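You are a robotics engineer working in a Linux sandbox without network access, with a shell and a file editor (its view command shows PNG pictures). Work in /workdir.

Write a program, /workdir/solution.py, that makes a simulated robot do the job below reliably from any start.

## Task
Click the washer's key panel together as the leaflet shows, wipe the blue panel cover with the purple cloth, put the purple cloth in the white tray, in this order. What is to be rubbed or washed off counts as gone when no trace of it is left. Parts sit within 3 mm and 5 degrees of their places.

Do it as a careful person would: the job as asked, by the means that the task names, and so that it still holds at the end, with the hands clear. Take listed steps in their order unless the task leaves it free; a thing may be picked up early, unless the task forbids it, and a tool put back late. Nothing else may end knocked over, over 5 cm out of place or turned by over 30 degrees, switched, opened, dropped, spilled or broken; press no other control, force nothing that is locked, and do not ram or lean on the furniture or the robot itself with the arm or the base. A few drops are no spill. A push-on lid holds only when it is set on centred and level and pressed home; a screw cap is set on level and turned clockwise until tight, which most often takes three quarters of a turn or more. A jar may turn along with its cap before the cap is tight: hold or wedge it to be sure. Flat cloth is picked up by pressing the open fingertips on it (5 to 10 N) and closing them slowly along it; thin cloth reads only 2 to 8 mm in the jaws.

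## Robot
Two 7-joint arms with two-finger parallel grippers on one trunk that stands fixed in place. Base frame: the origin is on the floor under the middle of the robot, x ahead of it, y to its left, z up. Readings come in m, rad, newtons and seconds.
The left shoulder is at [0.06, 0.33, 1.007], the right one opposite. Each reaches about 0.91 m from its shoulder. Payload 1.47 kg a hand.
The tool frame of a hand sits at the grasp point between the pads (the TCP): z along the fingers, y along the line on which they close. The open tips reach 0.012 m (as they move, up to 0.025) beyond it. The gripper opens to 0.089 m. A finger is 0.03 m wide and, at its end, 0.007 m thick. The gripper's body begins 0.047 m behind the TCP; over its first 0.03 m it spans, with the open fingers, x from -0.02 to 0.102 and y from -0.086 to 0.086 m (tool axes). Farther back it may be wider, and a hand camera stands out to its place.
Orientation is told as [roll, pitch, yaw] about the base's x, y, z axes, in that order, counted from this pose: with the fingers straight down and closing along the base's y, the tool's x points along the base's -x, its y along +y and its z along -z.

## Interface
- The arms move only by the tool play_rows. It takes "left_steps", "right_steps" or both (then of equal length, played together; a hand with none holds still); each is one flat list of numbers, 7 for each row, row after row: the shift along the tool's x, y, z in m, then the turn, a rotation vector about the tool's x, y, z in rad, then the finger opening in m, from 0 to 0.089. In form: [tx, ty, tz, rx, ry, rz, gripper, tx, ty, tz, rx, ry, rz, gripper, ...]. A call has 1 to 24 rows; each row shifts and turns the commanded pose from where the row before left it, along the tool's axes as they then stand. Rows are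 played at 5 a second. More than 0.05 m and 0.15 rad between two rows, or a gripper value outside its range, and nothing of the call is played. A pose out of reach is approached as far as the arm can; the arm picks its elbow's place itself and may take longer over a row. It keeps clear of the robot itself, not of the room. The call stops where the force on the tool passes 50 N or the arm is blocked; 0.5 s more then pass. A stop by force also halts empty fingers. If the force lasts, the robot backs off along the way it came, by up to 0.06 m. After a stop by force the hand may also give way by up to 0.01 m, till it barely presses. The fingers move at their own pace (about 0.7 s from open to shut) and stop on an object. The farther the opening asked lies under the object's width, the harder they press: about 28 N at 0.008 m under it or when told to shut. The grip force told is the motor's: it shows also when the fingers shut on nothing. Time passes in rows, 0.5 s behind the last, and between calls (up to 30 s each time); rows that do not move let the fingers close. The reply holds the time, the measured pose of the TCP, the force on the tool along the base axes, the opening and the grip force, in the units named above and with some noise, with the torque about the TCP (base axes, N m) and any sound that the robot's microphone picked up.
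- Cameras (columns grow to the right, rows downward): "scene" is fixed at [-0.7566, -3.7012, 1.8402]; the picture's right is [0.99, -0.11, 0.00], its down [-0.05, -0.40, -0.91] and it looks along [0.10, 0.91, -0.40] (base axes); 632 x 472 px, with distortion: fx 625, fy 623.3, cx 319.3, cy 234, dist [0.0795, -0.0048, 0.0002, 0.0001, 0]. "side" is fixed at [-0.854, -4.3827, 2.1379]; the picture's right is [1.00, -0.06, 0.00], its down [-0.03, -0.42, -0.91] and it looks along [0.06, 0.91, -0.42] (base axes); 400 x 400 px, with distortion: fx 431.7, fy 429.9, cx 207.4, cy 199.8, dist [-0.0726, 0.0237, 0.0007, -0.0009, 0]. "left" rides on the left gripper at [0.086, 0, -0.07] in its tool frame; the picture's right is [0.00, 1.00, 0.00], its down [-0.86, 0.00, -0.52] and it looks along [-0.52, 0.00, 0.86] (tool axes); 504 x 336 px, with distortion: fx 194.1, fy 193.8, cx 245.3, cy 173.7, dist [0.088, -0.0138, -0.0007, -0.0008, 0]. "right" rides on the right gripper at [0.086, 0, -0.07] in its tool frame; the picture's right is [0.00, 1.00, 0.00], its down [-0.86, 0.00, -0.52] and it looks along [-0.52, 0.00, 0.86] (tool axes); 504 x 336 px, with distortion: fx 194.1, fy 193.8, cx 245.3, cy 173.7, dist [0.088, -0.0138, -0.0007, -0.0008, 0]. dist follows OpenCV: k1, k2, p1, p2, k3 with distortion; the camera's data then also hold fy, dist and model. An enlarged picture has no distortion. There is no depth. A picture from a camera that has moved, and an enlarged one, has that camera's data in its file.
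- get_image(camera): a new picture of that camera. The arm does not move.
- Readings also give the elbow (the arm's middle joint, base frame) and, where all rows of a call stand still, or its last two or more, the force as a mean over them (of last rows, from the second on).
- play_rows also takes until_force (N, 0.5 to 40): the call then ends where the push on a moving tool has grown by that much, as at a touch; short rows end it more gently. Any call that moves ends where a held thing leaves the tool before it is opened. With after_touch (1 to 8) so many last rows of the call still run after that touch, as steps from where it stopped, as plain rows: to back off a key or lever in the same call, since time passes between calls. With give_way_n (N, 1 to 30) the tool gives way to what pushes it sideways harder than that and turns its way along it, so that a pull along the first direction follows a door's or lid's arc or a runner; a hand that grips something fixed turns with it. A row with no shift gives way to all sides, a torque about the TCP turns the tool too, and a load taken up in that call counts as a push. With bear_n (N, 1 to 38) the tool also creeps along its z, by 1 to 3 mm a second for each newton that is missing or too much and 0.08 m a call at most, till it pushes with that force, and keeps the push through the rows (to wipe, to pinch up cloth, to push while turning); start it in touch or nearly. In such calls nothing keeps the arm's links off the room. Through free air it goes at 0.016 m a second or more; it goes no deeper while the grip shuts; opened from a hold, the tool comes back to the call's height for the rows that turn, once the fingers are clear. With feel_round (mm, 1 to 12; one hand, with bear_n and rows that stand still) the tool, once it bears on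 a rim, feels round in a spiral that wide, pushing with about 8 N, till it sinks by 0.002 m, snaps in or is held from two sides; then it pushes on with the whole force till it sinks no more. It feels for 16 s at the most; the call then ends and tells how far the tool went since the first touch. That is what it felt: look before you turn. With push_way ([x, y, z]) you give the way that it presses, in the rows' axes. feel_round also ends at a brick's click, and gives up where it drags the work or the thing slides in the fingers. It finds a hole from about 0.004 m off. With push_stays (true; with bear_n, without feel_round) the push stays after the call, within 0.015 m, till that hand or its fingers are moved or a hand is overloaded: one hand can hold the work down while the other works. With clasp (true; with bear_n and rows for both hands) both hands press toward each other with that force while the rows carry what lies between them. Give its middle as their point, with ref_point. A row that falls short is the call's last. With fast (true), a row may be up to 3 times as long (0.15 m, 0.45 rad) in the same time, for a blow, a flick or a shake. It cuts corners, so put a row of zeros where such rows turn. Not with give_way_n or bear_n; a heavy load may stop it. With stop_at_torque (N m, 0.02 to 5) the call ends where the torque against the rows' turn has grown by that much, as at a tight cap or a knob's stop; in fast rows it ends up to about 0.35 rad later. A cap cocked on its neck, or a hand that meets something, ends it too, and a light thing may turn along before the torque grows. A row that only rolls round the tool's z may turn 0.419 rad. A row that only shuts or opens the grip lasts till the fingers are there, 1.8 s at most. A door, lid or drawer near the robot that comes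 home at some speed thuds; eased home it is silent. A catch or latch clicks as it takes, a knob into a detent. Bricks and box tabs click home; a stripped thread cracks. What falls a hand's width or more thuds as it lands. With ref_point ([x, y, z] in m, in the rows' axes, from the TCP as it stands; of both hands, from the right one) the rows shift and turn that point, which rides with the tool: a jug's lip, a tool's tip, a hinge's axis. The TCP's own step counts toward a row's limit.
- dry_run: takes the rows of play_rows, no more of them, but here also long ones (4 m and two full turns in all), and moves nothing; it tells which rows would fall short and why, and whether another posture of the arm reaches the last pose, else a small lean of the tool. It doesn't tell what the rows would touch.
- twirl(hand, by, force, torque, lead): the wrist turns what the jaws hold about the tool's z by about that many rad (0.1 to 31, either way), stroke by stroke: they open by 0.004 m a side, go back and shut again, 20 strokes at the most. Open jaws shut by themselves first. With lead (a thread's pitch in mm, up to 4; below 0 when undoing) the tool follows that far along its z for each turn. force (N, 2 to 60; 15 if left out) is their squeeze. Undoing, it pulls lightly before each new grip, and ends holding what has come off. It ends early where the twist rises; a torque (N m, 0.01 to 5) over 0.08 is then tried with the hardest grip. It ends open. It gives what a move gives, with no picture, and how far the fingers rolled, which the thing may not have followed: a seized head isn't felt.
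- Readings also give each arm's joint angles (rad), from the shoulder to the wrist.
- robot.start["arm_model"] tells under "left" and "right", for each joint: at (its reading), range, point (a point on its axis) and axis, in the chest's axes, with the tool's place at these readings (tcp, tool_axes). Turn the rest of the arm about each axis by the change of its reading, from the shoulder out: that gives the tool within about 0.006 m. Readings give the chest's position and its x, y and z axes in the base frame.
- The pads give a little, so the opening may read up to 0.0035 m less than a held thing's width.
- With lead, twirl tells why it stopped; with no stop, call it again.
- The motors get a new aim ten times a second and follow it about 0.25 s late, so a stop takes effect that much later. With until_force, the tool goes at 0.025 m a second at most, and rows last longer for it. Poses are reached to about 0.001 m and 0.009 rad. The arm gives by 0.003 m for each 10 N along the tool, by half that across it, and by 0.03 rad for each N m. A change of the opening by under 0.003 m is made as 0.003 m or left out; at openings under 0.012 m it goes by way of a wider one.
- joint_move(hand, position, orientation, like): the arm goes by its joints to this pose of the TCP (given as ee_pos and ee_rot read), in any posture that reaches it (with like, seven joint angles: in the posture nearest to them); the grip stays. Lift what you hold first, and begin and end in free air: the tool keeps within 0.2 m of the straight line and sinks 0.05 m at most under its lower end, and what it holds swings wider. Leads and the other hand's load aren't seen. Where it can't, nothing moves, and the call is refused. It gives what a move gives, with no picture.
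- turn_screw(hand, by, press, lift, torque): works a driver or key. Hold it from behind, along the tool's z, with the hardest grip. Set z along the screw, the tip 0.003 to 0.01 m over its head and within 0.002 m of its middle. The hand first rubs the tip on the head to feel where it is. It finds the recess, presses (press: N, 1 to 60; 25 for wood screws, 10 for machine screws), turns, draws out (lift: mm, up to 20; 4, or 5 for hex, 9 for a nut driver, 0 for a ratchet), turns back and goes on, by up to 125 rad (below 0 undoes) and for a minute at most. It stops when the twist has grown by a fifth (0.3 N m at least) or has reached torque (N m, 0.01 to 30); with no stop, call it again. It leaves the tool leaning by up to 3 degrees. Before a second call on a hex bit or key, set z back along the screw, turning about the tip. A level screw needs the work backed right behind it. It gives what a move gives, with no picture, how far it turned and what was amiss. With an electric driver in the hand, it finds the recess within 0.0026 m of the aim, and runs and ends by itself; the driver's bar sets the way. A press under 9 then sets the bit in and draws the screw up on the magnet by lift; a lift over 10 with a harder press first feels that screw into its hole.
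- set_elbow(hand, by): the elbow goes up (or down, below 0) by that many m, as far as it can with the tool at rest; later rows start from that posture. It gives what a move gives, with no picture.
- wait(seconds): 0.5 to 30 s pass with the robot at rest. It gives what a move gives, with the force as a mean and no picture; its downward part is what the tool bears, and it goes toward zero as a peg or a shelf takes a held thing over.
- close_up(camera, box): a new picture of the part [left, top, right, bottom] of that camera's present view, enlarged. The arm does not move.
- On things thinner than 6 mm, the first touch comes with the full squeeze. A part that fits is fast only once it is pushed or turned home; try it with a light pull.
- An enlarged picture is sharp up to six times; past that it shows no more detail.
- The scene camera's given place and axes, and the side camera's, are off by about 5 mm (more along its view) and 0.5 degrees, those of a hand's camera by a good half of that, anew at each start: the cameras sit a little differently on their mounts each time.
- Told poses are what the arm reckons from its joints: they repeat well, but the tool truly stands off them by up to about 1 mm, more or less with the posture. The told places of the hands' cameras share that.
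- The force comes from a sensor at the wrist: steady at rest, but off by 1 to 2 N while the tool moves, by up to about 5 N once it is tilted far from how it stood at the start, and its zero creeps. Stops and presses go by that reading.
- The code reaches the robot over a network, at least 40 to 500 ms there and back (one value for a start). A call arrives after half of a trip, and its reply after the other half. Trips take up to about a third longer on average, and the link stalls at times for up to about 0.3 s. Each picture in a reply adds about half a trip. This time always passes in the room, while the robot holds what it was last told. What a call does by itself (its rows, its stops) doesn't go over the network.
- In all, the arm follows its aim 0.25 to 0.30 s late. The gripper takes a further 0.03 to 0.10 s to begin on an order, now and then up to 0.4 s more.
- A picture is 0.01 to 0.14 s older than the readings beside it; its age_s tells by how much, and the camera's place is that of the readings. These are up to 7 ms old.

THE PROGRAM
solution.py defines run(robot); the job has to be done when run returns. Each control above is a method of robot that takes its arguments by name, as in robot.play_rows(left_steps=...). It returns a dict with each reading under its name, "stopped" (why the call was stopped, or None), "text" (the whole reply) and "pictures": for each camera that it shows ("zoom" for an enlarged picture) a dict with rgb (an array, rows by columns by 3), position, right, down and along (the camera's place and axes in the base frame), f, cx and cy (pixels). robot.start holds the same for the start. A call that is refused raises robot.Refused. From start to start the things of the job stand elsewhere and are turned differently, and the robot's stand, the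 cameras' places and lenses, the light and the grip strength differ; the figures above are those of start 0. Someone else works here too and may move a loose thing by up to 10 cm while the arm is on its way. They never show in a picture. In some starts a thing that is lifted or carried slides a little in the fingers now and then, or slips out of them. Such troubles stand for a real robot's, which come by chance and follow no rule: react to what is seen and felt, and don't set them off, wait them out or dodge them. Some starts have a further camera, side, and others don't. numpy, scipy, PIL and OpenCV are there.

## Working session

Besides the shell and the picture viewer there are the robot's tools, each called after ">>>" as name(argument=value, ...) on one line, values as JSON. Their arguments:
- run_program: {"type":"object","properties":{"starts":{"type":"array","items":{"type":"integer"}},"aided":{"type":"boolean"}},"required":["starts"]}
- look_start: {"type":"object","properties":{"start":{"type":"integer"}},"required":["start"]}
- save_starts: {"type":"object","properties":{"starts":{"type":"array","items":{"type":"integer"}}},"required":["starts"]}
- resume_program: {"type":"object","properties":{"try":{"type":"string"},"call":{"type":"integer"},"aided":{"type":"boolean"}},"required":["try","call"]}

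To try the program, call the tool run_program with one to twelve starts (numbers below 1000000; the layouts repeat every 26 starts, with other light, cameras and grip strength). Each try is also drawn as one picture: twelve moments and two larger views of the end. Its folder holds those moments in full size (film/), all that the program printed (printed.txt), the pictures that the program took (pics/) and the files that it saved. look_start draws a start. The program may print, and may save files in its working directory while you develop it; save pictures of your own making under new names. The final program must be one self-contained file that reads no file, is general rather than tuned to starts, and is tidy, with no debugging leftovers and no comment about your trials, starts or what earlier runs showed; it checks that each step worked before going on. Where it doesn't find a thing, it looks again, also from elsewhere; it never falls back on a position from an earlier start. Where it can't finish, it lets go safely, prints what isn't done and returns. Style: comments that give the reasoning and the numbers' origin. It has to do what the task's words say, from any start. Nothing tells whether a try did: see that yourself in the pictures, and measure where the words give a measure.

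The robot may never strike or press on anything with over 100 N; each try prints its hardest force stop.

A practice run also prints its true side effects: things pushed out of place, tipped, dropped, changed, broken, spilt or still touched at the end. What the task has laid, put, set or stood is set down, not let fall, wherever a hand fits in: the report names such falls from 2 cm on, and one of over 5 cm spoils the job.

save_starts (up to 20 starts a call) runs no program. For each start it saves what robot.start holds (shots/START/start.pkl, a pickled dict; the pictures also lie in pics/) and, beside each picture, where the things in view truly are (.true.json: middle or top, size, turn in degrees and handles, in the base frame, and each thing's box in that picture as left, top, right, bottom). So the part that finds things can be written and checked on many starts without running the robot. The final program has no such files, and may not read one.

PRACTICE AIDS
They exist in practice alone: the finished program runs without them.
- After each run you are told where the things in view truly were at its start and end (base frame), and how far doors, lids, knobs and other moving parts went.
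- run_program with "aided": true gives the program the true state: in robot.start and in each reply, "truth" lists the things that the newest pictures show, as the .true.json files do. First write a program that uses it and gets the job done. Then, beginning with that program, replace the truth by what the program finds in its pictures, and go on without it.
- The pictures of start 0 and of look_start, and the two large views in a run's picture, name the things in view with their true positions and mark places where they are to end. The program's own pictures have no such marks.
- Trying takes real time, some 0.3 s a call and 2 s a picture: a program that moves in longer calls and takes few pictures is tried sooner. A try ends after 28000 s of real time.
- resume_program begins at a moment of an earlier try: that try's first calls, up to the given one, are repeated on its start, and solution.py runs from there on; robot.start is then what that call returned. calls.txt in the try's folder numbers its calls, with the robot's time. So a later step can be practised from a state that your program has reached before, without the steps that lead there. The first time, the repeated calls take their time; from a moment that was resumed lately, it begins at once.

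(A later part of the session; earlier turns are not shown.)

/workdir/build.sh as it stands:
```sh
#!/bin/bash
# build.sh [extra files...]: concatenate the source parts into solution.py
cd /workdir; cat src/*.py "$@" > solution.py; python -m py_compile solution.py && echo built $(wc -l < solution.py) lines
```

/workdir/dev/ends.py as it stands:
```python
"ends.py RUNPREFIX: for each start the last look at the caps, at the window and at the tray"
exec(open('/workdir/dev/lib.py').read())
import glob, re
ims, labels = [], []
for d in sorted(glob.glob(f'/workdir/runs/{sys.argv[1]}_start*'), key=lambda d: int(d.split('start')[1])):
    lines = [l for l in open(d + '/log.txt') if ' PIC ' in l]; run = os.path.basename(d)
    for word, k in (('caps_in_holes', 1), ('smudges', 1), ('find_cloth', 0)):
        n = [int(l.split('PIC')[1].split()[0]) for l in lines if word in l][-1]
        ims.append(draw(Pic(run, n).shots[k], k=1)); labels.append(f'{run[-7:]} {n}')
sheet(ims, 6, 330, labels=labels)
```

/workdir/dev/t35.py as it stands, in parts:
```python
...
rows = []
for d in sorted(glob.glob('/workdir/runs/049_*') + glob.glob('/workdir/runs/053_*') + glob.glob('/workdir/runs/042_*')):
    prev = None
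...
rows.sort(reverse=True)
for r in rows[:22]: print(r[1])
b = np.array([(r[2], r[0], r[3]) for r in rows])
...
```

>>> run_program(starts=[98,99,100,101,102,103,104,105,106,107,108,109], aided=true)

```text
start 98: the program ran to its end; ended at 734 s after 438 calls; force stops 0; side effects: none; picture: runs/062_start98/film.png
truly, at the start (base frame, m): green circuit board middle [0.667, 0.104, 0.747], turned -94.0 degrees; black display block middle [0.736, -0.306, 0.746], turned -57.0 degrees; blue panel cover middle [0.562, 0.108, 0.747], turned -95.0 degrees; silver key cap middle [0.647, -0.161, 0.75], turned -163.0 degrees; silver key cap middle [0.656, -0.123, 0.75], turned -180.0 degrees; silver key cap middle [0.575, -0.339, 0.75], turned -156.0 degrees; silver key cap middle [0.611, -0.275, 0.75], turned 164.0 degrees; red key cap middle [0.564, -0.17, 0.75], turned -178.0 degrees; green key cap middle [0.661, -0.291, 0.75], turned 162.0 degrees; purple cloth middle [0.62, 0.382, 0.743], its own corners [[0.529, 0.426, 0.742], [0.531, 0.425, 0.745], [0.71, 0.421, 0.745], [0.708, 0.424, 0.742]], 56% lying open; panel tray top [0.86, 0.385, 0.744], turned -90.0 degrees
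truly, at the end (base frame, m): green circuit board middle [0.759, 0.051, 0.767], turned -90.0 degrees; black display block middle [0.759, 0.156, 0.769], turned -91.0 degrees; blue panel cover middle [0.759, 0.051, 0.772], turned -90.0 degrees; silver key cap middle [0.759, -0.019, 0.778], turned -150.0 degrees; silver key cap middle [0.759, -0.049, 0.778], turned -165.0 degrees; silver key cap middle [0.759, 0.011, 0.778], turned 170.0 degrees; silver key cap middle [0.759, 0.041, 0.778], turned -168.0 degrees; red key cap middle [0.759, -0.082, 0.778], turned -163.0 degrees; green key cap middle [0.759, -0.114, 0.778], turned -170.0 degrees; purple cloth middle [0.877, 0.37, 0.759], its own corners [[0.876, 0.366, 0.746], [0.857, 0.344, 0.745], [0.845, 0.425, 0.746], [0.847, 0.394, 0.746]], 32% lying open; panel tray top [0.86, 0.385, 0.744], turned -90.0 degrees; white tray middle [0.86, 0.385, 0.755], turned -90.0 degrees; beige panel shell middle [0.759, 0.051, 0.764], turned -90.0 degrees
[120] Done: the board on its pins
[233] Done: the display on its header
[293] Done: the cover on the shell
[350] Done: the silver cap in hole 1
[402] Done: the silver cap in hole 2
[449] Done: the silver cap in hole 3
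[496] Done: the silver cap in hole 4
[543] Done: the red cap in hole 5
[590] Done: the green cap in hole 6
[592] Done: the check of the caps
[708] Done: the cover wiped
[734] Done: the cloth in the tray

start 99: the program ran to its end; ended at 675 s after 439 calls; force stops 0; side effects: none; picture: runs/062_start99/film.png
truly, at the start (base frame, m): green circuit board middle [0.657, 0.045, 0.747], turned -94.0 degrees; black display block middle [0.733, -0.251, 0.746], turned -75.0 degrees; blue panel cover middle [0.553, 0.04, 0.747], turned -88.0 degrees; silver key cap middle [0.58, -0.274, 0.75], turned -176.0 degrees; silver key cap middle [0.657, -0.183, 0.75], turned 177.0 degrees; silver key cap middle [0.628, -0.374, 0.75], turned -164.0 degrees; silver key cap middle [0.622, -0.294, 0.75], turned -175.0 degrees; red key cap middle [0.618, -0.181, 0.75], turned 147.0 degrees; green key cap middle [0.684, -0.35, 0.75], turned 151.0 degrees; purple cloth middle [0.62, 0.382, 0.743], its own corners [[0.53, 0.426, 0.742], [0.531, 0.425, 0.745], [0.71, 0.421, 0.745], [0.709, 0.424, 0.742]], 56% lying open; panel tray top [0.86, 0.385, 0.744], turned -90.0 degrees; teal t-shirt middle [0.771, -0.689, 0.742], its own corners (two of the hem, then the upper outer ends) [[0.565, -0.887, 0.742], [0.518, -0.557, 0.742], [0.85, -0.424, 0.743], [0.92, -0.923, 0.743]], the middle of its top edge [0.972, -0.661, 0.742], 100% lying open
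truly, at the end (base frame, m): green circuit board middle [0.76, 0.051, 0.767], turned -90.0 degrees; black display block middle [0.76, 0.156, 0.769], turned -90.0 degrees; blue panel cover middle [0.76, 0.05, 0.772], turned -90.0 degrees; silver key cap middle [0.76, -0.019, 0.778], turned -147.0 degrees; silver key cap middle [0.759, -0.049, 0.778], turned -169.0 degrees; silver key cap middle [0.76, 0.041, 0.778], turned 168.0 degrees; silver key cap middle [0.76, 0.011, 0.778], turned -145.0 degrees; red key cap middle [0.759, -0.082, 0.778], turned 162.0 degrees; green key cap middle [0.759, -0.114, 0.778], turned -179.0 degrees; purple cloth middle [0.875, 0.38, 0.758], its own corners [[0.852, 0.393, 0.746], [0.856, 0.356, 0.746], [0.845, 0.431, 0.746], [0.846, 0.402, 0.745]], 31% lying open; panel tray top [0.86, 0.385, 0.744], turned -90.0 degrees; white tray middle [0.86, 0.385, 0.755], turned -90.0 degrees; beige panel shell middle [0.76, 0.05, 0.764], turned -90.0 degrees
[100] Done: the board on its pins
[208] Done: the display on its header
[264] Done: the cover on the shell
[318] Done: the silver cap in hole 1
[364] Done: the silver cap in hole 2
[410] Done: the silver cap in hole 3
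[454] Done: the silver cap in hole 4
[496] Done: the red cap in hole 5
[541] Done: the green cap in hole 6
[542] Done: the check of the caps
[652] Done: the cover wiped
[675] Done: the cloth in the tray

start 100: the program ran to its end; ended at 813 s after 448 calls; force stops 0; side effects: none; picture: runs/062_start100/film.png
truly, at the start (base frame, m): green circuit board middle [0.673, 0.036, 0.747], turned -92.0 degrees; black display block middle [0.757, -0.268, 0.746], turned -57.0 degrees; blue panel cover middle [0.583, 0.033, 0.747], turned -91.0 degrees; silver key cap middle [0.558, -0.193, 0.75], turned -173.0 degrees; silver key cap middle [0.652, -0.181, 0.75], turned 161.0 degrees; silver key cap middle [0.626, -0.372, 0.75], turned -143.0 degrees; silver key cap middle [0.661, -0.255, 0.75], turned -170.0 degrees; red key cap middle [0.611, -0.203, 0.75], turned 166.0 degrees; green key cap middle [0.533, -0.267, 0.75], turned 169.0 degrees; purple cloth middle [0.62, 0.382, 0.743], its own corners [[0.53, 0.426, 0.742], [0.531, 0.425, 0.745], [0.71, 0.421, 0.745], [0.709, 0.424, 0.742]], 56% lying open; panel tray top [0.86, 0.385, 0.744], turned -90.0 degrees; teal t-shirt middle [0.771, -0.689, 0.742], its own corners (two of the hem, then the upper outer ends) [[0.565, -0.887, 0.742], [0.518, -0.557, 0.742], [0.85, -0.424, 0.743], [0.92, -0.923, 0.743]], the middle of its top edge [0.972, -0.661, 0.742], 100% lying open; beige panel shell middle [0.76, 0.05, 0.764], turned -90.0 degrees
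truly, at the end (base frame, m): green circuit board middle [0.76, 0.05, 0.767], turned -90.0 degrees; black display block middle [0.76, 0.155, 0.769], turned -90.0 degrees; blue panel cover middle [0.76, 0.05, 0.772], turned -90.0 degrees; purple cloth middle [0.875, 0.369, 0.76], its own corners [[0.87, 0.377, 0.746], [0.856, 0.38, 0.747], [0.858, 0.426, 0.752], [0.859, 0.41, 0.745]], 27% lying open; panel tray top [0.86, 0.385, 0.744], turned -90.0 degrees; white tray middle [0.86, 0.385, 0.755], turned -90.0 degrees; beige panel shell middle [0.76, 0.05, 0.764], turned -90.0 degrees
[118] Done: the board on its pins
[251] Done: the display on its header
[325] Done: the cover on the shell
[391] Done: the silver cap in hole 1
[446] Done: the silver cap in hole 2
[500] Done: the silver cap in hole 3
[553] Done: the silver cap in hole 4
[606] Done: the red cap in hole 5
[660] Done: the green cap in hole 6
[662] Done: the check of the caps
[785] Done: the cover wiped
[813] Done: the cloth in the tray

start 101: the program ran to its end; ended at 876 s after 484 calls; force stops 0; side effects: none; picture: runs/062_start101/film.png
truly, at the start (base frame, m): green circuit board middle [0.644, 0.061, 0.747], turned -90.0 degrees; black display block middle [0.741, -0.273, 0.746], turned -69.0 degrees; blue panel cover middle [0.554, 0.114, 0.747], turned -93.0 degrees; silver key cap middle [0.682, -0.162, 0.75], turned -171.0 degrees; silver key cap middle [0.555, -0.154, 0.75], turned 165.0 degrees; silver key cap middle [0.686, -0.356, 0.75], turned 165.0 degrees; silver key cap middle [0.655, -0.209, 0.75], turned 159.0 degrees; red key cap middle [0.555, -0.223, 0.75], turned 150.0 degrees; green key cap middle [0.661, -0.295, 0.75], turned -149.0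 degrees; purple cloth middle [0.62, 0.382, 0.743], its own corners [[0.53, 0.426, 0.742], [0.531, 0.425, 0.745], [0.71, 0.421, 0.745], [0.709, 0.424, 0.742]], 56% lying open; panel tray top [0.86, 0.385, 0.744], turned -90.0 degrees; beige panel shell middle [0.76, 0.05, 0.764], turned -90.0 degrees
truly, at the end (base frame, m): green circuit board middle [0.759, 0.05, 0.767], turned -90.0 degrees; black display block middle [0.759, 0.155, 0.769], turned -89.0 degrees; blue panel cover middle [0.759, 0.05, 0.772], turned -90.0 degrees; silver key cap middle [0.759, 0.01, 0.778], turned -172.0 degrees; silver key cap middle [0.759, -0.05, 0.778], turned -180.0 degrees; silver key cap middle [0.759, 0.04, 0.778], turned -169.0 degrees; silver key cap middle [0.759, -0.02, 0.778], turned 172.0 degrees; red key cap middle [0.759, -0.083, 0.778], turned -179.0 degrees; green key cap middle [0.759, -0.115, 0.778], turned -118.0 degrees; purple cloth middle [0.879, 0.379, 0.76], its own corners [[0.875, 0.384, 0.746], [0.855, 0.38, 0.746], [0.859, 0.44, 0.761], [0.862, 0.412, 0.745]], 28% lying open; panel tray top [0.86, 0.385, 0.744], turned -90.0 degrees; white tray middle [0.86, 0.385, 0.755], turned -90.0 degrees; beige panel shell middle [0.759, 0.05, 0.764], turned -90.0 degrees
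[120] Done: the board on its pins
[155]   the fingers met something on the way to the black display
[293] Done: the display on its header
[361] Done: the cover on the shell
[426] Done: the silver cap in hole 1
[450]   the cap slipped out of the fingers
[505] Done: the silver cap in hole 2
[566] Done: the silver cap in hole 3
[619] Done: the silver cap in hole 4
[671] Done: the red cap in hole 5
[724] Done: the green cap in hole 6
[726] Done: the check of the caps
[848] Done: the cover wiped
[876] Done: the cloth in the tray

start 102: the program ran to its end; ended at 811 s after 489 calls; force stops 0; side effects: none; picture: runs/062_start102/film.png
truly, at the start (base frame, m): green circuit board middle [0.656, 0.029, 0.747], turned -90.0 degrees; black display block middle [0.742, -0.298, 0.746], turned -110.0 degrees; blue panel cover middle [0.592, 0.101, 0.747], turned -90.0 degrees; silver key cap middle [0.63, -0.264, 0.75], turned 168.0 degrees; silver key cap middle [0.537, -0.127, 0.75], turned -163.0 degrees; silver key cap middle [0.589, -0.309, 0.75], turned 158.0 degrees; silver key cap middle [0.551, -0.208, 0.75], turned -165.0 degrees; red key cap middle [0.614, -0.216, 0.75], turned -178.0 degrees; green key cap middle [0.676, -0.189, 0.75], turned 158.0 degrees; purple cloth middle [0.62, 0.382, 0.743], its own corners [[0.53, 0.426, 0.742], [0.531, 0.425, 0.745], [0.71, 0.421, 0.745], [0.709, 0.424, 0.742]], 56% lying open; panel tray top [0.86, 0.385, 0.744], turned -90.0 degrees
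truly, at the end (base frame, m): green circuit board middle [0.759, 0.05, 0.767], turned -90.0 degrees; black display block middle [0.76, 0.155, 0.769], turned -90.0 degrees; blue panel cover middle [0.759, 0.05, 0.772], turned -90.0 degrees; silver key cap middle [0.759, 0.011, 0.778], turned -163.0 degrees; silver key cap middle [0.759, -0.049, 0.778], turned -151.0 degrees; silver key cap middle [0.759, 0.041, 0.779], turned -174.0 degrees; silver key cap middle [0.759, -0.019, 0.778], turned -136.0 degrees; red key cap middle [0.759, -0.082, 0.778], turned -150.0 degrees; green key cap middle [0.759, -0.114, 0.778], turned 172.0 degrees; purple cloth middle [0.875, 0.378, 0.759], its own corners [[0.853, 0.358, 0.746], [0.848, 0.349, 0.748], [0.849, 0.408, 0.746], [0.856, 0.368, 0.745]], 24% lying open; panel tray top [0.86, 0.385, 0.744], turned -90.0 degrees; white tray middle [0.86, 0.385, 0.755], turned -90.0 degrees; beige panel shell middle [0.759, 0.05, 0.764], turned -90.0 degrees
[111] Done: the board on its pins
[155]   the black display slipped out of the fingers
[280] Done: the display on its header
[348] Done: the cover on the shell
[378]   the cap slipped out of the fingers
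[417] Done: the silver cap in hole 1
[468] Done: the silver cap in hole 2
[519] Done: the silver cap in hole 3
[574] Done: the silver cap in hole 4
[622] Done: the red cap in hole 5
[670] Done: the green cap in hole 6
[672] Done: the check of the caps
[786] Done: the cover wiped
[811] Done: the cloth in the tray

start 103: the program ran to its end; ended at 816 s after 443 calls; force stops 0; side effects: none; picture: runs/062_start103/film.png
truly, at the start (base frame, m): green circuit board middle [0.646, 0.048, 0.747], turned -90.0 degrees; black display block middle [0.761, -0.28, 0.746], turned -60.0 degrees; blue panel cover middle [0.555, 0.109, 0.747], turned -92.0 degrees; silver key cap middle [0.532, -0.235, 0.75], turned 170.0 degrees; silver key cap middle [0.698, -0.202, 0.75], turned -169.0 degrees; silver key cap middle [0.714, -0.372, 0.75], turned -175.0 degrees; silver key cap middle [0.619, -0.283, 0.75], turned 179.0 degrees; red key cap middle [0.614, -0.234, 0.75], turned -153.0 degrees; green key cap middle [0.667, -0.264, 0.75], turned -146.0 degrees; purple cloth middle [0.62, 0.382, 0.743], its own corners [[0.53, 0.426, 0.742], [0.531, 0.425, 0.745], [0.71, 0.421, 0.745], [0.709, 0.424, 0.742]], 56% lying open; panel tray top [0.86, 0.385, 0.744], turned -90.0 degrees; beige panel shell middle [0.76, 0.05, 0.764], turned -90.0 degrees
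truly, at the end (base frame, m): green circuit board middle [0.76, 0.05, 0.767], turned -90.0 degrees; black display block middle [0.76, 0.155, 0.769], turned -90.0 degrees; blue panel cover middle [0.76, 0.05, 0.772], turned -90.0 degrees; purple cloth middle [0.877, 0.384, 0.757], its own corners [[0.866, 0.37, 0.745], [0.859, 0.356, 0.746], [0.851, 0.427, 0.746], [0.855, 0.396, 0.745]], 25% lying open; panel tray top [0.86, 0.385, 0.744], turned -90.0 degrees; white tray middle [0.86, 0.385, 0.755], turned -90.0 degrees; beige panel shell middle [0.76, 0.05, 0.764], turned -90.0 degrees
[124] Done: the board on its pins
[255] Done: the display on its header
[328] Done: the cover on the shell
[393] Done: the silver cap in hole 1
[449] Done: the silver cap in hole 2
[503] Done: the silver cap in hole 3
[559] Done: the silver cap in hole 4
[613] Done: the red cap in hole 5
[666] Done: the green cap in hole 6
[668] Done: the check of the caps
[788] Done: the cover wiped
[816] Done: the cloth in the tray

start 104: the program ran to its end; ended at 788 s after 460 calls; force stops 0; side effects: none; picture: runs/062_start104/film.png
truly, at the start (base frame, m): green circuit board middle [0.65, 0.036, 0.747], turned -90.0 degrees; black display block middle [0.75, -0.283, 0.746], turned -55.0 degrees; blue panel cover middle [0.563, 0.092, 0.747], turned -85.0 degrees; silver key cap middle [0.556, -0.198, 0.75], turned -162.0 degrees; silver key cap middle [0.704, -0.192, 0.75], turned -167.0 degrees; silver key cap middle [0.62, -0.25, 0.75], turned -166.0 degrees; silver key cap middle [0.575, -0.249, 0.75], turned -175.0 degrees; red key cap middle [0.644, -0.185, 0.75], turned 168.0 degrees; green key cap middle [0.645, -0.314, 0.75], turned 165.0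 degrees; purple cloth middle [0.62, 0.382, 0.743], its own corners [[0.53, 0.426, 0.742], [0.531, 0.425, 0.745], [0.71, 0.421, 0.745], [0.709, 0.424, 0.742]], 56% lying open; panel tray top [0.86, 0.385, 0.744], turned -90.0 degrees; teal t-shirt middle [0.771, -0.689, 0.742], its own corners (two of the hem, then the upper outer ends) [[0.565, -0.887, 0.742], [0.518, -0.557, 0.742], [0.85, -0.424, 0.743], [0.92, -0.923, 0.743]], the middle of its top edge [0.972, -0.661, 0.742], 100% lying open
truly, at the end (base frame, m): green circuit board middle [0.76, 0.051, 0.767], turned -90.0 degrees; black display block middle [0.76, 0.156, 0.769], turned -90.0 degrees; blue panel cover middle [0.76, 0.05, 0.772], turned -90.0 degrees; purple cloth middle [0.874, 0.356, 0.761], its own corners [[0.86, 0.392, 0.749], [0.86, 0.378, 0.746], [0.853, 0.423, 0.746], [0.863, 0.391, 0.751]], 30% lying open; panel tray top [0.86, 0.385, 0.744], turned -90.0 degrees; white tray middle [0.86, 0.385, 0.755], turned -90.0 degrees; beige panel shell middle [0.76, 0.05, 0.764], turned -90.0 degrees
[135]   the green circuit board slipped out of the fingers
[187] Done: the board on its pins
[323] Done: the display on its header
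[376] Done: the cover on the shell
[428] Done: the silver cap in hole 1
[472] Done: the silver cap in hole 2
[517] Done: the silver cap in hole 3
[559] Done: the silver cap in hole 4
[608] Done: the red cap in hole 5
[652] Done: the green cap in hole 6
[654] Done: the check of the caps
[764] Done: the cover wiped
[788] Done: the cloth in the tray

start 105: the program ran to its end; ended at 688 s after 442 calls; force stops 0; side effects: none; picture: runs/062_start105/film.png
truly, at the start (base frame, m): green circuit board middle [0.668, 0.113, 0.747], turned -87.0 degrees; black display block middle [0.76, -0.252, 0.746], turned -126.0 degrees; blue panel cover middle [0.572, 0.05, 0.747], turned -86.0 degrees; silver key cap middle [0.624, -0.27, 0.75], turned 175.0 degrees; silver key cap middle [0.661, -0.128, 0.75], turned 178.0 degrees; silver key cap middle [0.546, -0.228, 0.75], turned -179.0 degrees; silver key cap middle [0.671, -0.169, 0.75], turned -159.0 degrees; red key cap middle [0.649, -0.215, 0.75], turned 168.0 degrees; green key cap middle [0.558, -0.283, 0.75], turned 152.0 degrees; purple cloth middle [0.62, 0.382, 0.743], its own corners [[0.53, 0.426, 0.742], [0.531, 0.425, 0.745], [0.71, 0.421, 0.745], [0.709, 0.424, 0.742]], 56% lying open; panel tray top [0.86, 0.385, 0.744], turned -90.0 degrees; beige panel shell middle [0.76, 0.05, 0.764], turned -90.0 degrees
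truly, at the end (base frame, m): green circuit board middle [0.759, 0.05, 0.767], turned -90.0 degrees; black display block middle [0.759, 0.155, 0.769], turned -90.0 degrees; blue panel cover middle [0.759, 0.05, 0.772], turned -90.0 degrees; silver key cap middle [0.759, -0.02, 0.778], turned -154.0 degrees; silver key cap middle [0.759, 0.01, 0.778], turned -168.0 degrees; silver key cap middle [0.759, 0.04, 0.778], turned -150.0 degrees; silver key cap middle [0.76, -0.05, 0.779], turned -144.0 degrees; red key cap middle [0.76, -0.083, 0.778], turned -176.0 degrees; green key cap middle [0.76, -0.115, 0.778], turned -179.0 degrees; purple cloth middle [0.873, 0.383, 0.759], its own corners [[0.856, 0.392, 0.746], [0.853, 0.344, 0.746], [0.846, 0.419, 0.745], [0.85, 0.4, 0.746]], 30% lying open; panel tray top [0.86, 0.385, 0.744], turned -90.0 degrees; white tray middle [0.86, 0.385, 0.755], turned -90.0 degrees; beige panel shell middle [0.759, 0.05, 0.764], turned -90.0 degrees
[97] Done: the board on its pins
[218] Done: the display on its header
[274] Done: the cover on the shell
[327] Done: the silver cap in hole 1
[374] Done: the silver cap in hole 2
[421] Done: the silver cap in hole 3
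[460] Done: the silver cap in hole 4
[505] Done: the red cap in hole 5
[550] Done: the green cap in hole 6
[552] Done: the check of the caps
[664] Done: the cover wiped
[688] Done: the cloth in the tray

start 106: the program ran to its end; ended at 736 s after 482 calls; force stops 0; side effects: none; picture: runs/062_start106/film.png
truly, at the start (base frame, m): green circuit board middle [0.658, 0.001, 0.747], turned -88.0 degrees; black display block middle [0.753, -0.304, 0.746], turned -58.0 degrees; blue panel cover middle [0.569, 0.02, 0.747], turned -95.0 degrees; silver key cap middle [0.539, -0.256, 0.75], turned 156.0 degrees; silver key cap middle [0.667, -0.215, 0.75], turned 176.0 degrees; silver key cap middle [0.617, -0.344, 0.75], turned 173.0 degrees; silver key cap middle [0.632, -0.257, 0.75], turned -160.0 degrees; red key cap middle [0.714, -0.188, 0.75], turned 161.0 degrees; green key cap middle [0.684, -0.294, 0.75], turned 178.0 degrees; purple cloth middle [0.62, 0.382, 0.743], its own corners [[0.53, 0.426, 0.742], [0.531, 0.425, 0.745], [0.71, 0.421, 0.745], [0.709, 0.424, 0.742]], 56% lying open; panel tray top [0.86, 0.385, 0.744], turned -90.0 degrees; beige panel shell middle [0.76, 0.05, 0.764], turned -90.0 degrees
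truly, at the end (base frame, m): green circuit board middle [0.759, 0.05, 0.767], turned -90.0 degrees; black display block middle [0.759, 0.155, 0.769], turned -90.0 degrees; blue panel cover middle [0.759, 0.05, 0.772], turned -90.0 degrees; purple cloth middle [0.878, 0.38, 0.759], its own corners [[0.854, 0.394, 0.746], [0.856, 0.359, 0.746], [0.852, 0.422, 0.745], [0.855, 0.402, 0.745]], 29% lying open; panel tray top [0.86, 0.385, 0.744], turned -90.0 degrees; white tray middle [0.86, 0.385, 0.755], turned -90.0 degrees; beige panel shell middle [0.759, 0.05, 0.764], turned -90.0 degrees
[84]   the green circuit board slipped out of the fingers
[116] Done: the board on its pins
[158]   the black display slipped out of the fingers
[255] Done: the display on its header
[312] Done: the cover on the shell
[366] Done: the silver cap in hole 1
[420] Done: the silver cap in hole 2
[462] Done: the silver cap in hole 3
[514] Done: the silver cap in hole 4
[558] Done: the red cap in hole 5
[602] Done: the green cap in hole 6
[604] Done: the check of the caps
[712] Done: the cover wiped
[736] Done: the cloth in the tray

start 107: the program ran to its end; ended at 785 s after 443 calls; force stops 0; side effects: none; picture: runs/062_start107/film.png
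truly, at the start (base frame, m): green circuit board middle [0.666, 0.073, 0.747], turned -90.0 degrees; black display block middle [0.77, -0.253, 0.746], turned -94.0 degrees; blue panel cover middle [0.58, 0.052, 0.747], turned -89.0 degrees; silver key cap middle [0.605, -0.253, 0.75], turned -168.0 degrees; silver key cap middle [0.666, -0.156, 0.75], turned -158.0 degrees; silver key cap middle [0.571, -0.328, 0.75], turned -163.0 degrees; silver key cap middle [0.644, -0.271, 0.75], turned -172.0 degrees; red key cap middle [0.699, -0.245, 0.75], turned 154.0 degrees; green key cap middle [0.607, -0.207, 0.75], turned -153.0 degrees; purple cloth middle [0.62, 0.382, 0.743], its own corners [[0.53, 0.426, 0.742], [0.531, 0.425, 0.745], [0.71, 0.421, 0.745], [0.709, 0.424, 0.742]], 56% lying open; panel tray top [0.86, 0.385, 0.744], turned -90.0 degrees; teal t-shirt middle [0.771, -0.689, 0.742], its own corners (two of the hem, then the upper outer ends) [[0.565, -0.887, 0.742], [0.518, -0.557, 0.742], [0.85, -0.424, 0.743], [0.92, -0.923, 0.743]], the middle of its top edge [0.972, -0.661, 0.742], 100% lying open
truly, at the end (base frame, m): green circuit board middle [0.759, 0.051, 0.767], turned -90.0 degrees; black display block middle [0.76, 0.156, 0.769], turned -90.0 degrees; blue panel cover middle [0.76, 0.05, 0.772], turned -90.0 degrees; purple cloth middle [0.874, 0.377, 0.759], its own corners [[0.864, 0.384, 0.746], [0.852, 0.345, 0.745], [0.848, 0.434, 0.751], [0.854, 0.412, 0.745]], 30% lying open; panel tray top [0.86, 0.385, 0.744], turned -90.0 degrees; white tray middle [0.86, 0.385, 0.755], turned -90.0 degrees; beige panel shell middle [0.76, 0.05, 0.764], turned -90.0 degrees
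[120] Done: the board on its pins
[243] Done: the display on its header
[314] Done: the cover on the shell
[377] Done: the silver cap in hole 1
[425] Done: the silver cap in hole 2
[479] Done: the silver cap in hole 3
[530] Done: the silver cap in hole 4
[584] Done: the red cap in hole 5
[635] Done: the green cap in hole 6
[637] Done: the check of the caps
[757] Done: the cover wiped
[784] Done: the cloth in the tray

start 108: the program ran to its end; ended at 768 s after 453 calls; force stops 0; side effects: none; picture: runs/062_start108/film.png
truly, at the start (base frame, m): green circuit board middle [0.669, 0.061, 0.747], turned -91.0 degrees; black display block middle [0.744, -0.309, 0.746], turned -118.0 degrees; blue panel cover middle [0.592, 0.033, 0.747], turned -90.0 degrees; silver key cap middle [0.625, -0.264, 0.75], turned -147.0 degrees; silver key cap middle [0.649, -0.147, 0.75], turned 179.0 degrees; silver key cap middle [0.723, -0.192, 0.75], turned -179.0 degrees; silver key cap middle [0.649, -0.187, 0.75], turned 178.0 degrees; red key cap middle [0.568, -0.217, 0.75], turned -162.0 degrees; green key cap middle [0.769, -0.22, 0.75], turned 171.0 degrees; purple cloth middle [0.62, 0.382, 0.743], its own corners [[0.53, 0.426, 0.742], [0.531, 0.425, 0.745], [0.71, 0.421, 0.745], [0.709, 0.424, 0.742]], 56% lying open; panel tray top [0.86, 0.385, 0.744], turned -90.0 degrees
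truly, at the end (base frame, m): green circuit board middle [0.759, 0.049, 0.767], turned -90.0 degrees; black display block middle [0.759, 0.154, 0.769], turned -89.0 degrees; blue panel cover middle [0.76, 0.049, 0.772], turned -90.0 degrees; purple cloth middle [0.876, 0.377, 0.759], its own corners [[0.854, 0.387, 0.746], [0.855, 0.34, 0.746], [0.851, 0.416, 0.745], [0.853, 0.398, 0.745]], 30% lying open; panel tray top [0.86, 0.385, 0.744], turned -90.0 degrees; white tray middle [0.86, 0.385, 0.755], turned -90.0 degrees; beige panel shell middle [0.76, 0.049, 0.764], turned -90.0 degrees
[140] Done: the board on its pins
[290] Done: the display on its header
[351] Done: the cover on the shell
[406] Done: the silver cap in hole 1
[451] Done: the silver cap in hole 2
[495] Done: the silver cap in hole 3
[540] Done: the silver cap in hole 4
[584] Done: the red cap in hole 5
[629] Done: the green cap in hole 6
[631] Done: the check of the caps
[744] Done: the cover wiped
[768] Done: the cloth in the tray

start 109: the program ran to its end; ended at 916 s after 458 calls; force stops 0; side effects: none; picture: runs/062_start109/film.png
truly, at the start (base frame, m): green circuit board middle [0.662, 0.09, 0.747], turned -85.0 degrees; black display block middle [0.772, -0.276, 0.746], turned -67.0 degrees; blue panel cover middle [0.578, 0.108, 0.747], turned -90.0 degrees; silver key cap middle [0.557, -0.249, 0.75], turned -180.0 degrees; silver key cap middle [0.673, -0.128, 0.75], turned 146.0 degrees; silver key cap middle [0.686, -0.192, 0.75], turned -180.0 degrees; silver key cap middle [0.641, -0.258, 0.75], turned 163.0 degrees; red key cap middle [0.543, -0.146, 0.75], turned -144.0 degrees; green key cap middle [0.65, -0.347, 0.75], turned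 -163.0 degrees; purple cloth middle [0.62, 0.382, 0.743], its own corners [[0.53, 0.426, 0.742], [0.531, 0.425, 0.745], [0.71, 0.421, 0.745], [0.709, 0.424, 0.742]], 56% lying open; panel tray top [0.86, 0.385, 0.744], turned -90.0 degrees; beige panel shell middle [0.76, 0.05, 0.764], turned -90.0 degrees
truly, at the end (base frame, m): green circuit board middle [0.76, 0.051, 0.767], turned -90.0 degrees; black display block middle [0.76, 0.156, 0.769], turned -90.0 degrees; blue panel cover middle [0.759, 0.05, 0.772], turned -90.0 degrees; silver key cap middle [0.76, -0.049, 0.778], turned -151.0 degrees; silver key cap middle [0.76, 0.011, 0.778], turned 143.0 degrees; silver key cap middle [0.76, -0.019, 0.778], turned -165.0 degrees; silver key cap middle [0.76, 0.041, 0.778], turned -170.0 degrees; red key cap middle [0.76, -0.082, 0.778], turned -128.0 degrees; green key cap middle [0.76, -0.114, 0.778], turned -134.0 degrees; purple cloth middle [0.878, 0.385, 0.76], its own corners [[0.871, 0.392, 0.745], [0.856, 0.401, 0.747], [0.859, 0.442, 0.754], [0.863, 0.437, 0.745]], 27% lying open; panel tray top [0.86, 0.385, 0.744], turned -90.0 degrees; white tray middle [0.86, 0.385, 0.755], turned -90.0 degrees; beige panel shell middle [0.759, 0.05, 0.764], turned -90.0 degrees
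[154] Done: the board on its pins
[306] Done: the display on its header
[388] Done: the cover on the shell
[455] Done: the silver cap in hole 1
[522] Done: the silver cap in hole 2
[579] Done: the silver cap in hole 3
[638] Done: the silver cap in hole 4
[696] Done: the red cap in hole 5
[755] Done: the green cap in hole 6
[758] Done: the check of the caps
[886] Done: the cover wiped
[916] Done: the cloth in the tray
```

```bash
cd /workdir && python dev/ends.py 062; grep -c "leant\|leaned" runs/062_*/log.txt | tr '\n' ' '; sed -i "s#glob.glob('/workdir/runs/049_\*') + glob.glob('/workdir/runs/053_\*') + glob.glob('/workdir/runs/042_\*')#glob.glob('/workdir/runs/062_*')#; s/rows\[:22\]/rows[:5]/" dev/t35.py; python dev/t35.py | head -5; cat runs/062_*/log.txt | grep -o "\] e=[-0-9.]* .*" | sed 's/^\] e=[-0-9.]* //; s/[0-9.]\+/N/g' | cut -c1-110 | sort | uniq -c | sort -rn | head -14
```

```text
runs/062_start100/log.txt:0 runs/062_start101/log.txt:0 runs/062_start102/log.txt:0 runs/062_start103/log.txt:0 runs/062_start104/log.txt:0 runs/062_start105/log.txt:0 runs/062_start106/log.txt:0 runs/062_start107/log.txt:0 runs/062_start108/log.txt:0 runs/062_start109/log.txt:0 runs/062_start98/log.txt:0 runs/062_start99/log.txt:0 62_start104 16.1 travel<calibrate e 0.3->0.41 q3 0.5->1.1 q6 0.5->0.4 a [ 0. 31.]->[-80.  31.] p [0.56 0.07 0.85] bend 0.47 min 0.21 end 0.59
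062_start99 16.4 travel<calibrate e 0.3->0.39 q3 0.5->1.0 q6 0.5->0.4 a [ 0. 31.]->[-80.  31.] p [0.55 0.02 0.85] bend 0.47 min 0.21 end 0.55
62_start103 18.4 travel<calibrate e 0.3->0.37 q3 0.3->0.9 q6 0.5->0.4 a [ 0. 31.]->[-80.  31.] p [0.54 0.09 0.85] bend 0.47 min 0.20 end 0.58
62_start100 720.5 pinch<take_cloth e 0.36->0.37 q3 0.1->0.1 q6 0.7->0.7 a [-90.  -0.]->[-90.   0.] p [0.63 0.38 0.77] bend 0.66 min 0.66 end 0.66
062_start98 636.4 touch<pinch e 0.36->0.37 q3 0.1->0.1 q6 0.8->0.7 a [-90.   0.]->[-90.   0.] p [0.62 0.38 0.77] bend 0.74 min 0.66 end 0.66
    150 stopped in row N
     92 heard: snap
     52 stopped in row N 
      4 stopped in row N (right hand): the held thing left the tool; the commanded pose is now the measured one
      4 heard: snap stopped in row N
      2 stopped in row N (left hand): the held thing left the tool; the commanded pose is now the measured one
```

View /workdir/pics/a.png

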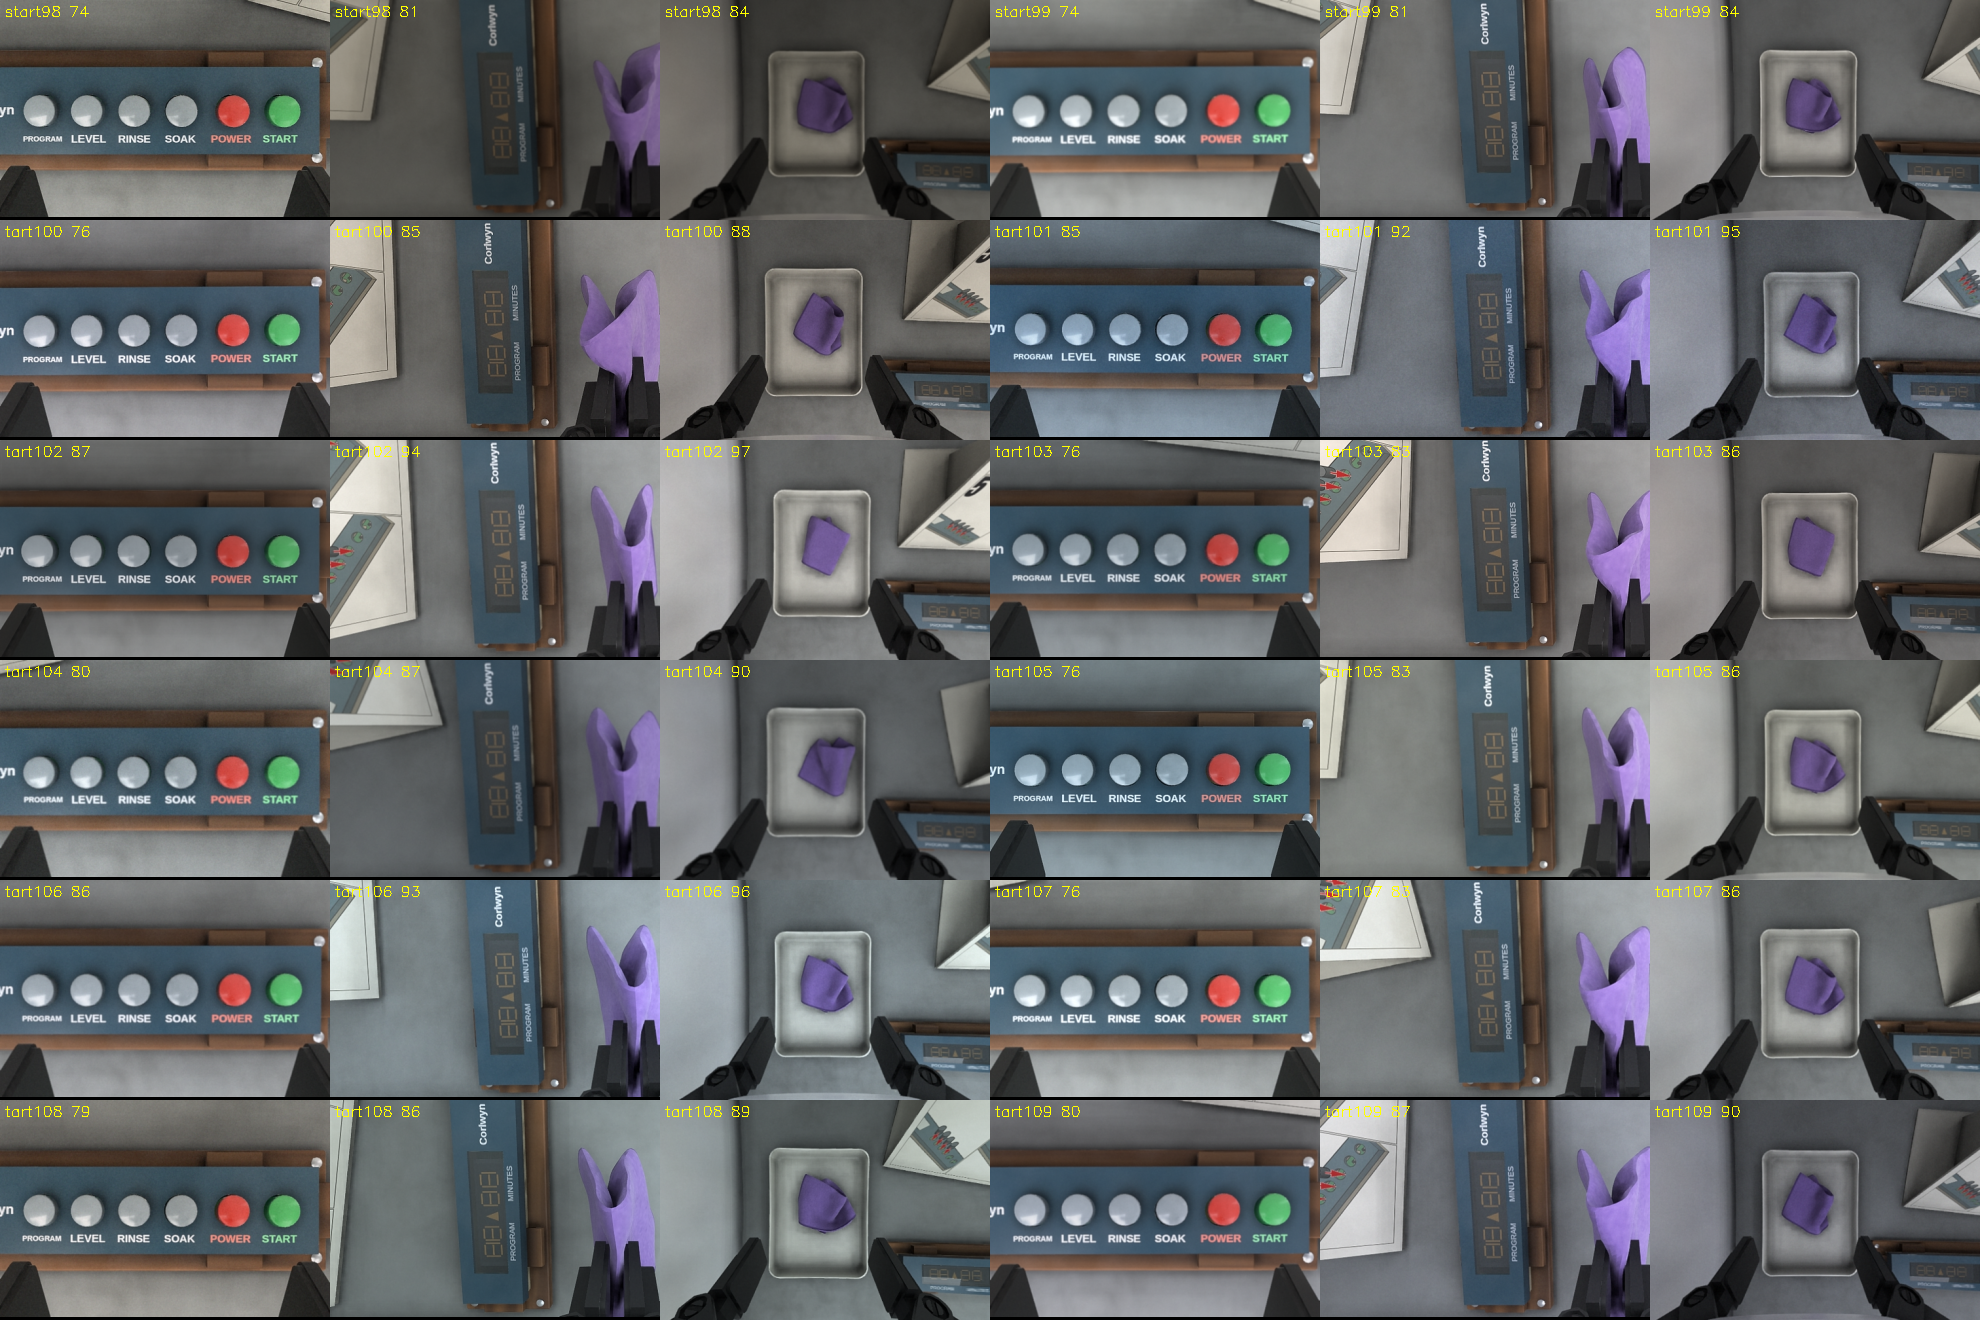

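```bash
cd /workdir && ./build.sh && python dev/names.py && tail -20 solution.py && md5sum solution.py
```

```text
built 1868 lines
undefined set()
unused {'run'}
unknown attrs {'CELL'} stored unused set()
long lines []
        if not fit.sure or self.in_tray(plan.points[depth > 0]).min() < 0:
            raise Trouble("the cloth is not all in the tray")
        hand.park()


def run(robot):
    job = Job(robot)
    steps = [("the board on its pins", job.fit_board), ("the display on its header", job.fit_display),
             ("the cover on the shell", job.fit_cover)]
    steps += [(f"the {cap.name} in hole {hole + 1}", job.fit_cap, hole) for hole, cap in enumerate(CAPS)]
    steps += [("the check of the caps", job.check_caps), ("the cover wiped", job.wipe),
              ("the cloth in the tray", job.stow_cloth)]
    try:
        job.prepare()
        while steps:
            flaw = job.insist(*steps[0][1:])   # one that need not hold up the steps after it
            name = steps.pop(0)[0]
            print(f"Not done: {name}; {flaw}" if flaw else f"Done: {name}")
    except (Trouble, robot.Refused) as trouble:
        print(f"Giving up: {trouble}. Not done: {', '.join(step[0] for step in steps)}.")
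8a069146ab890c132a280bd0cc78ed82  solution.py
```

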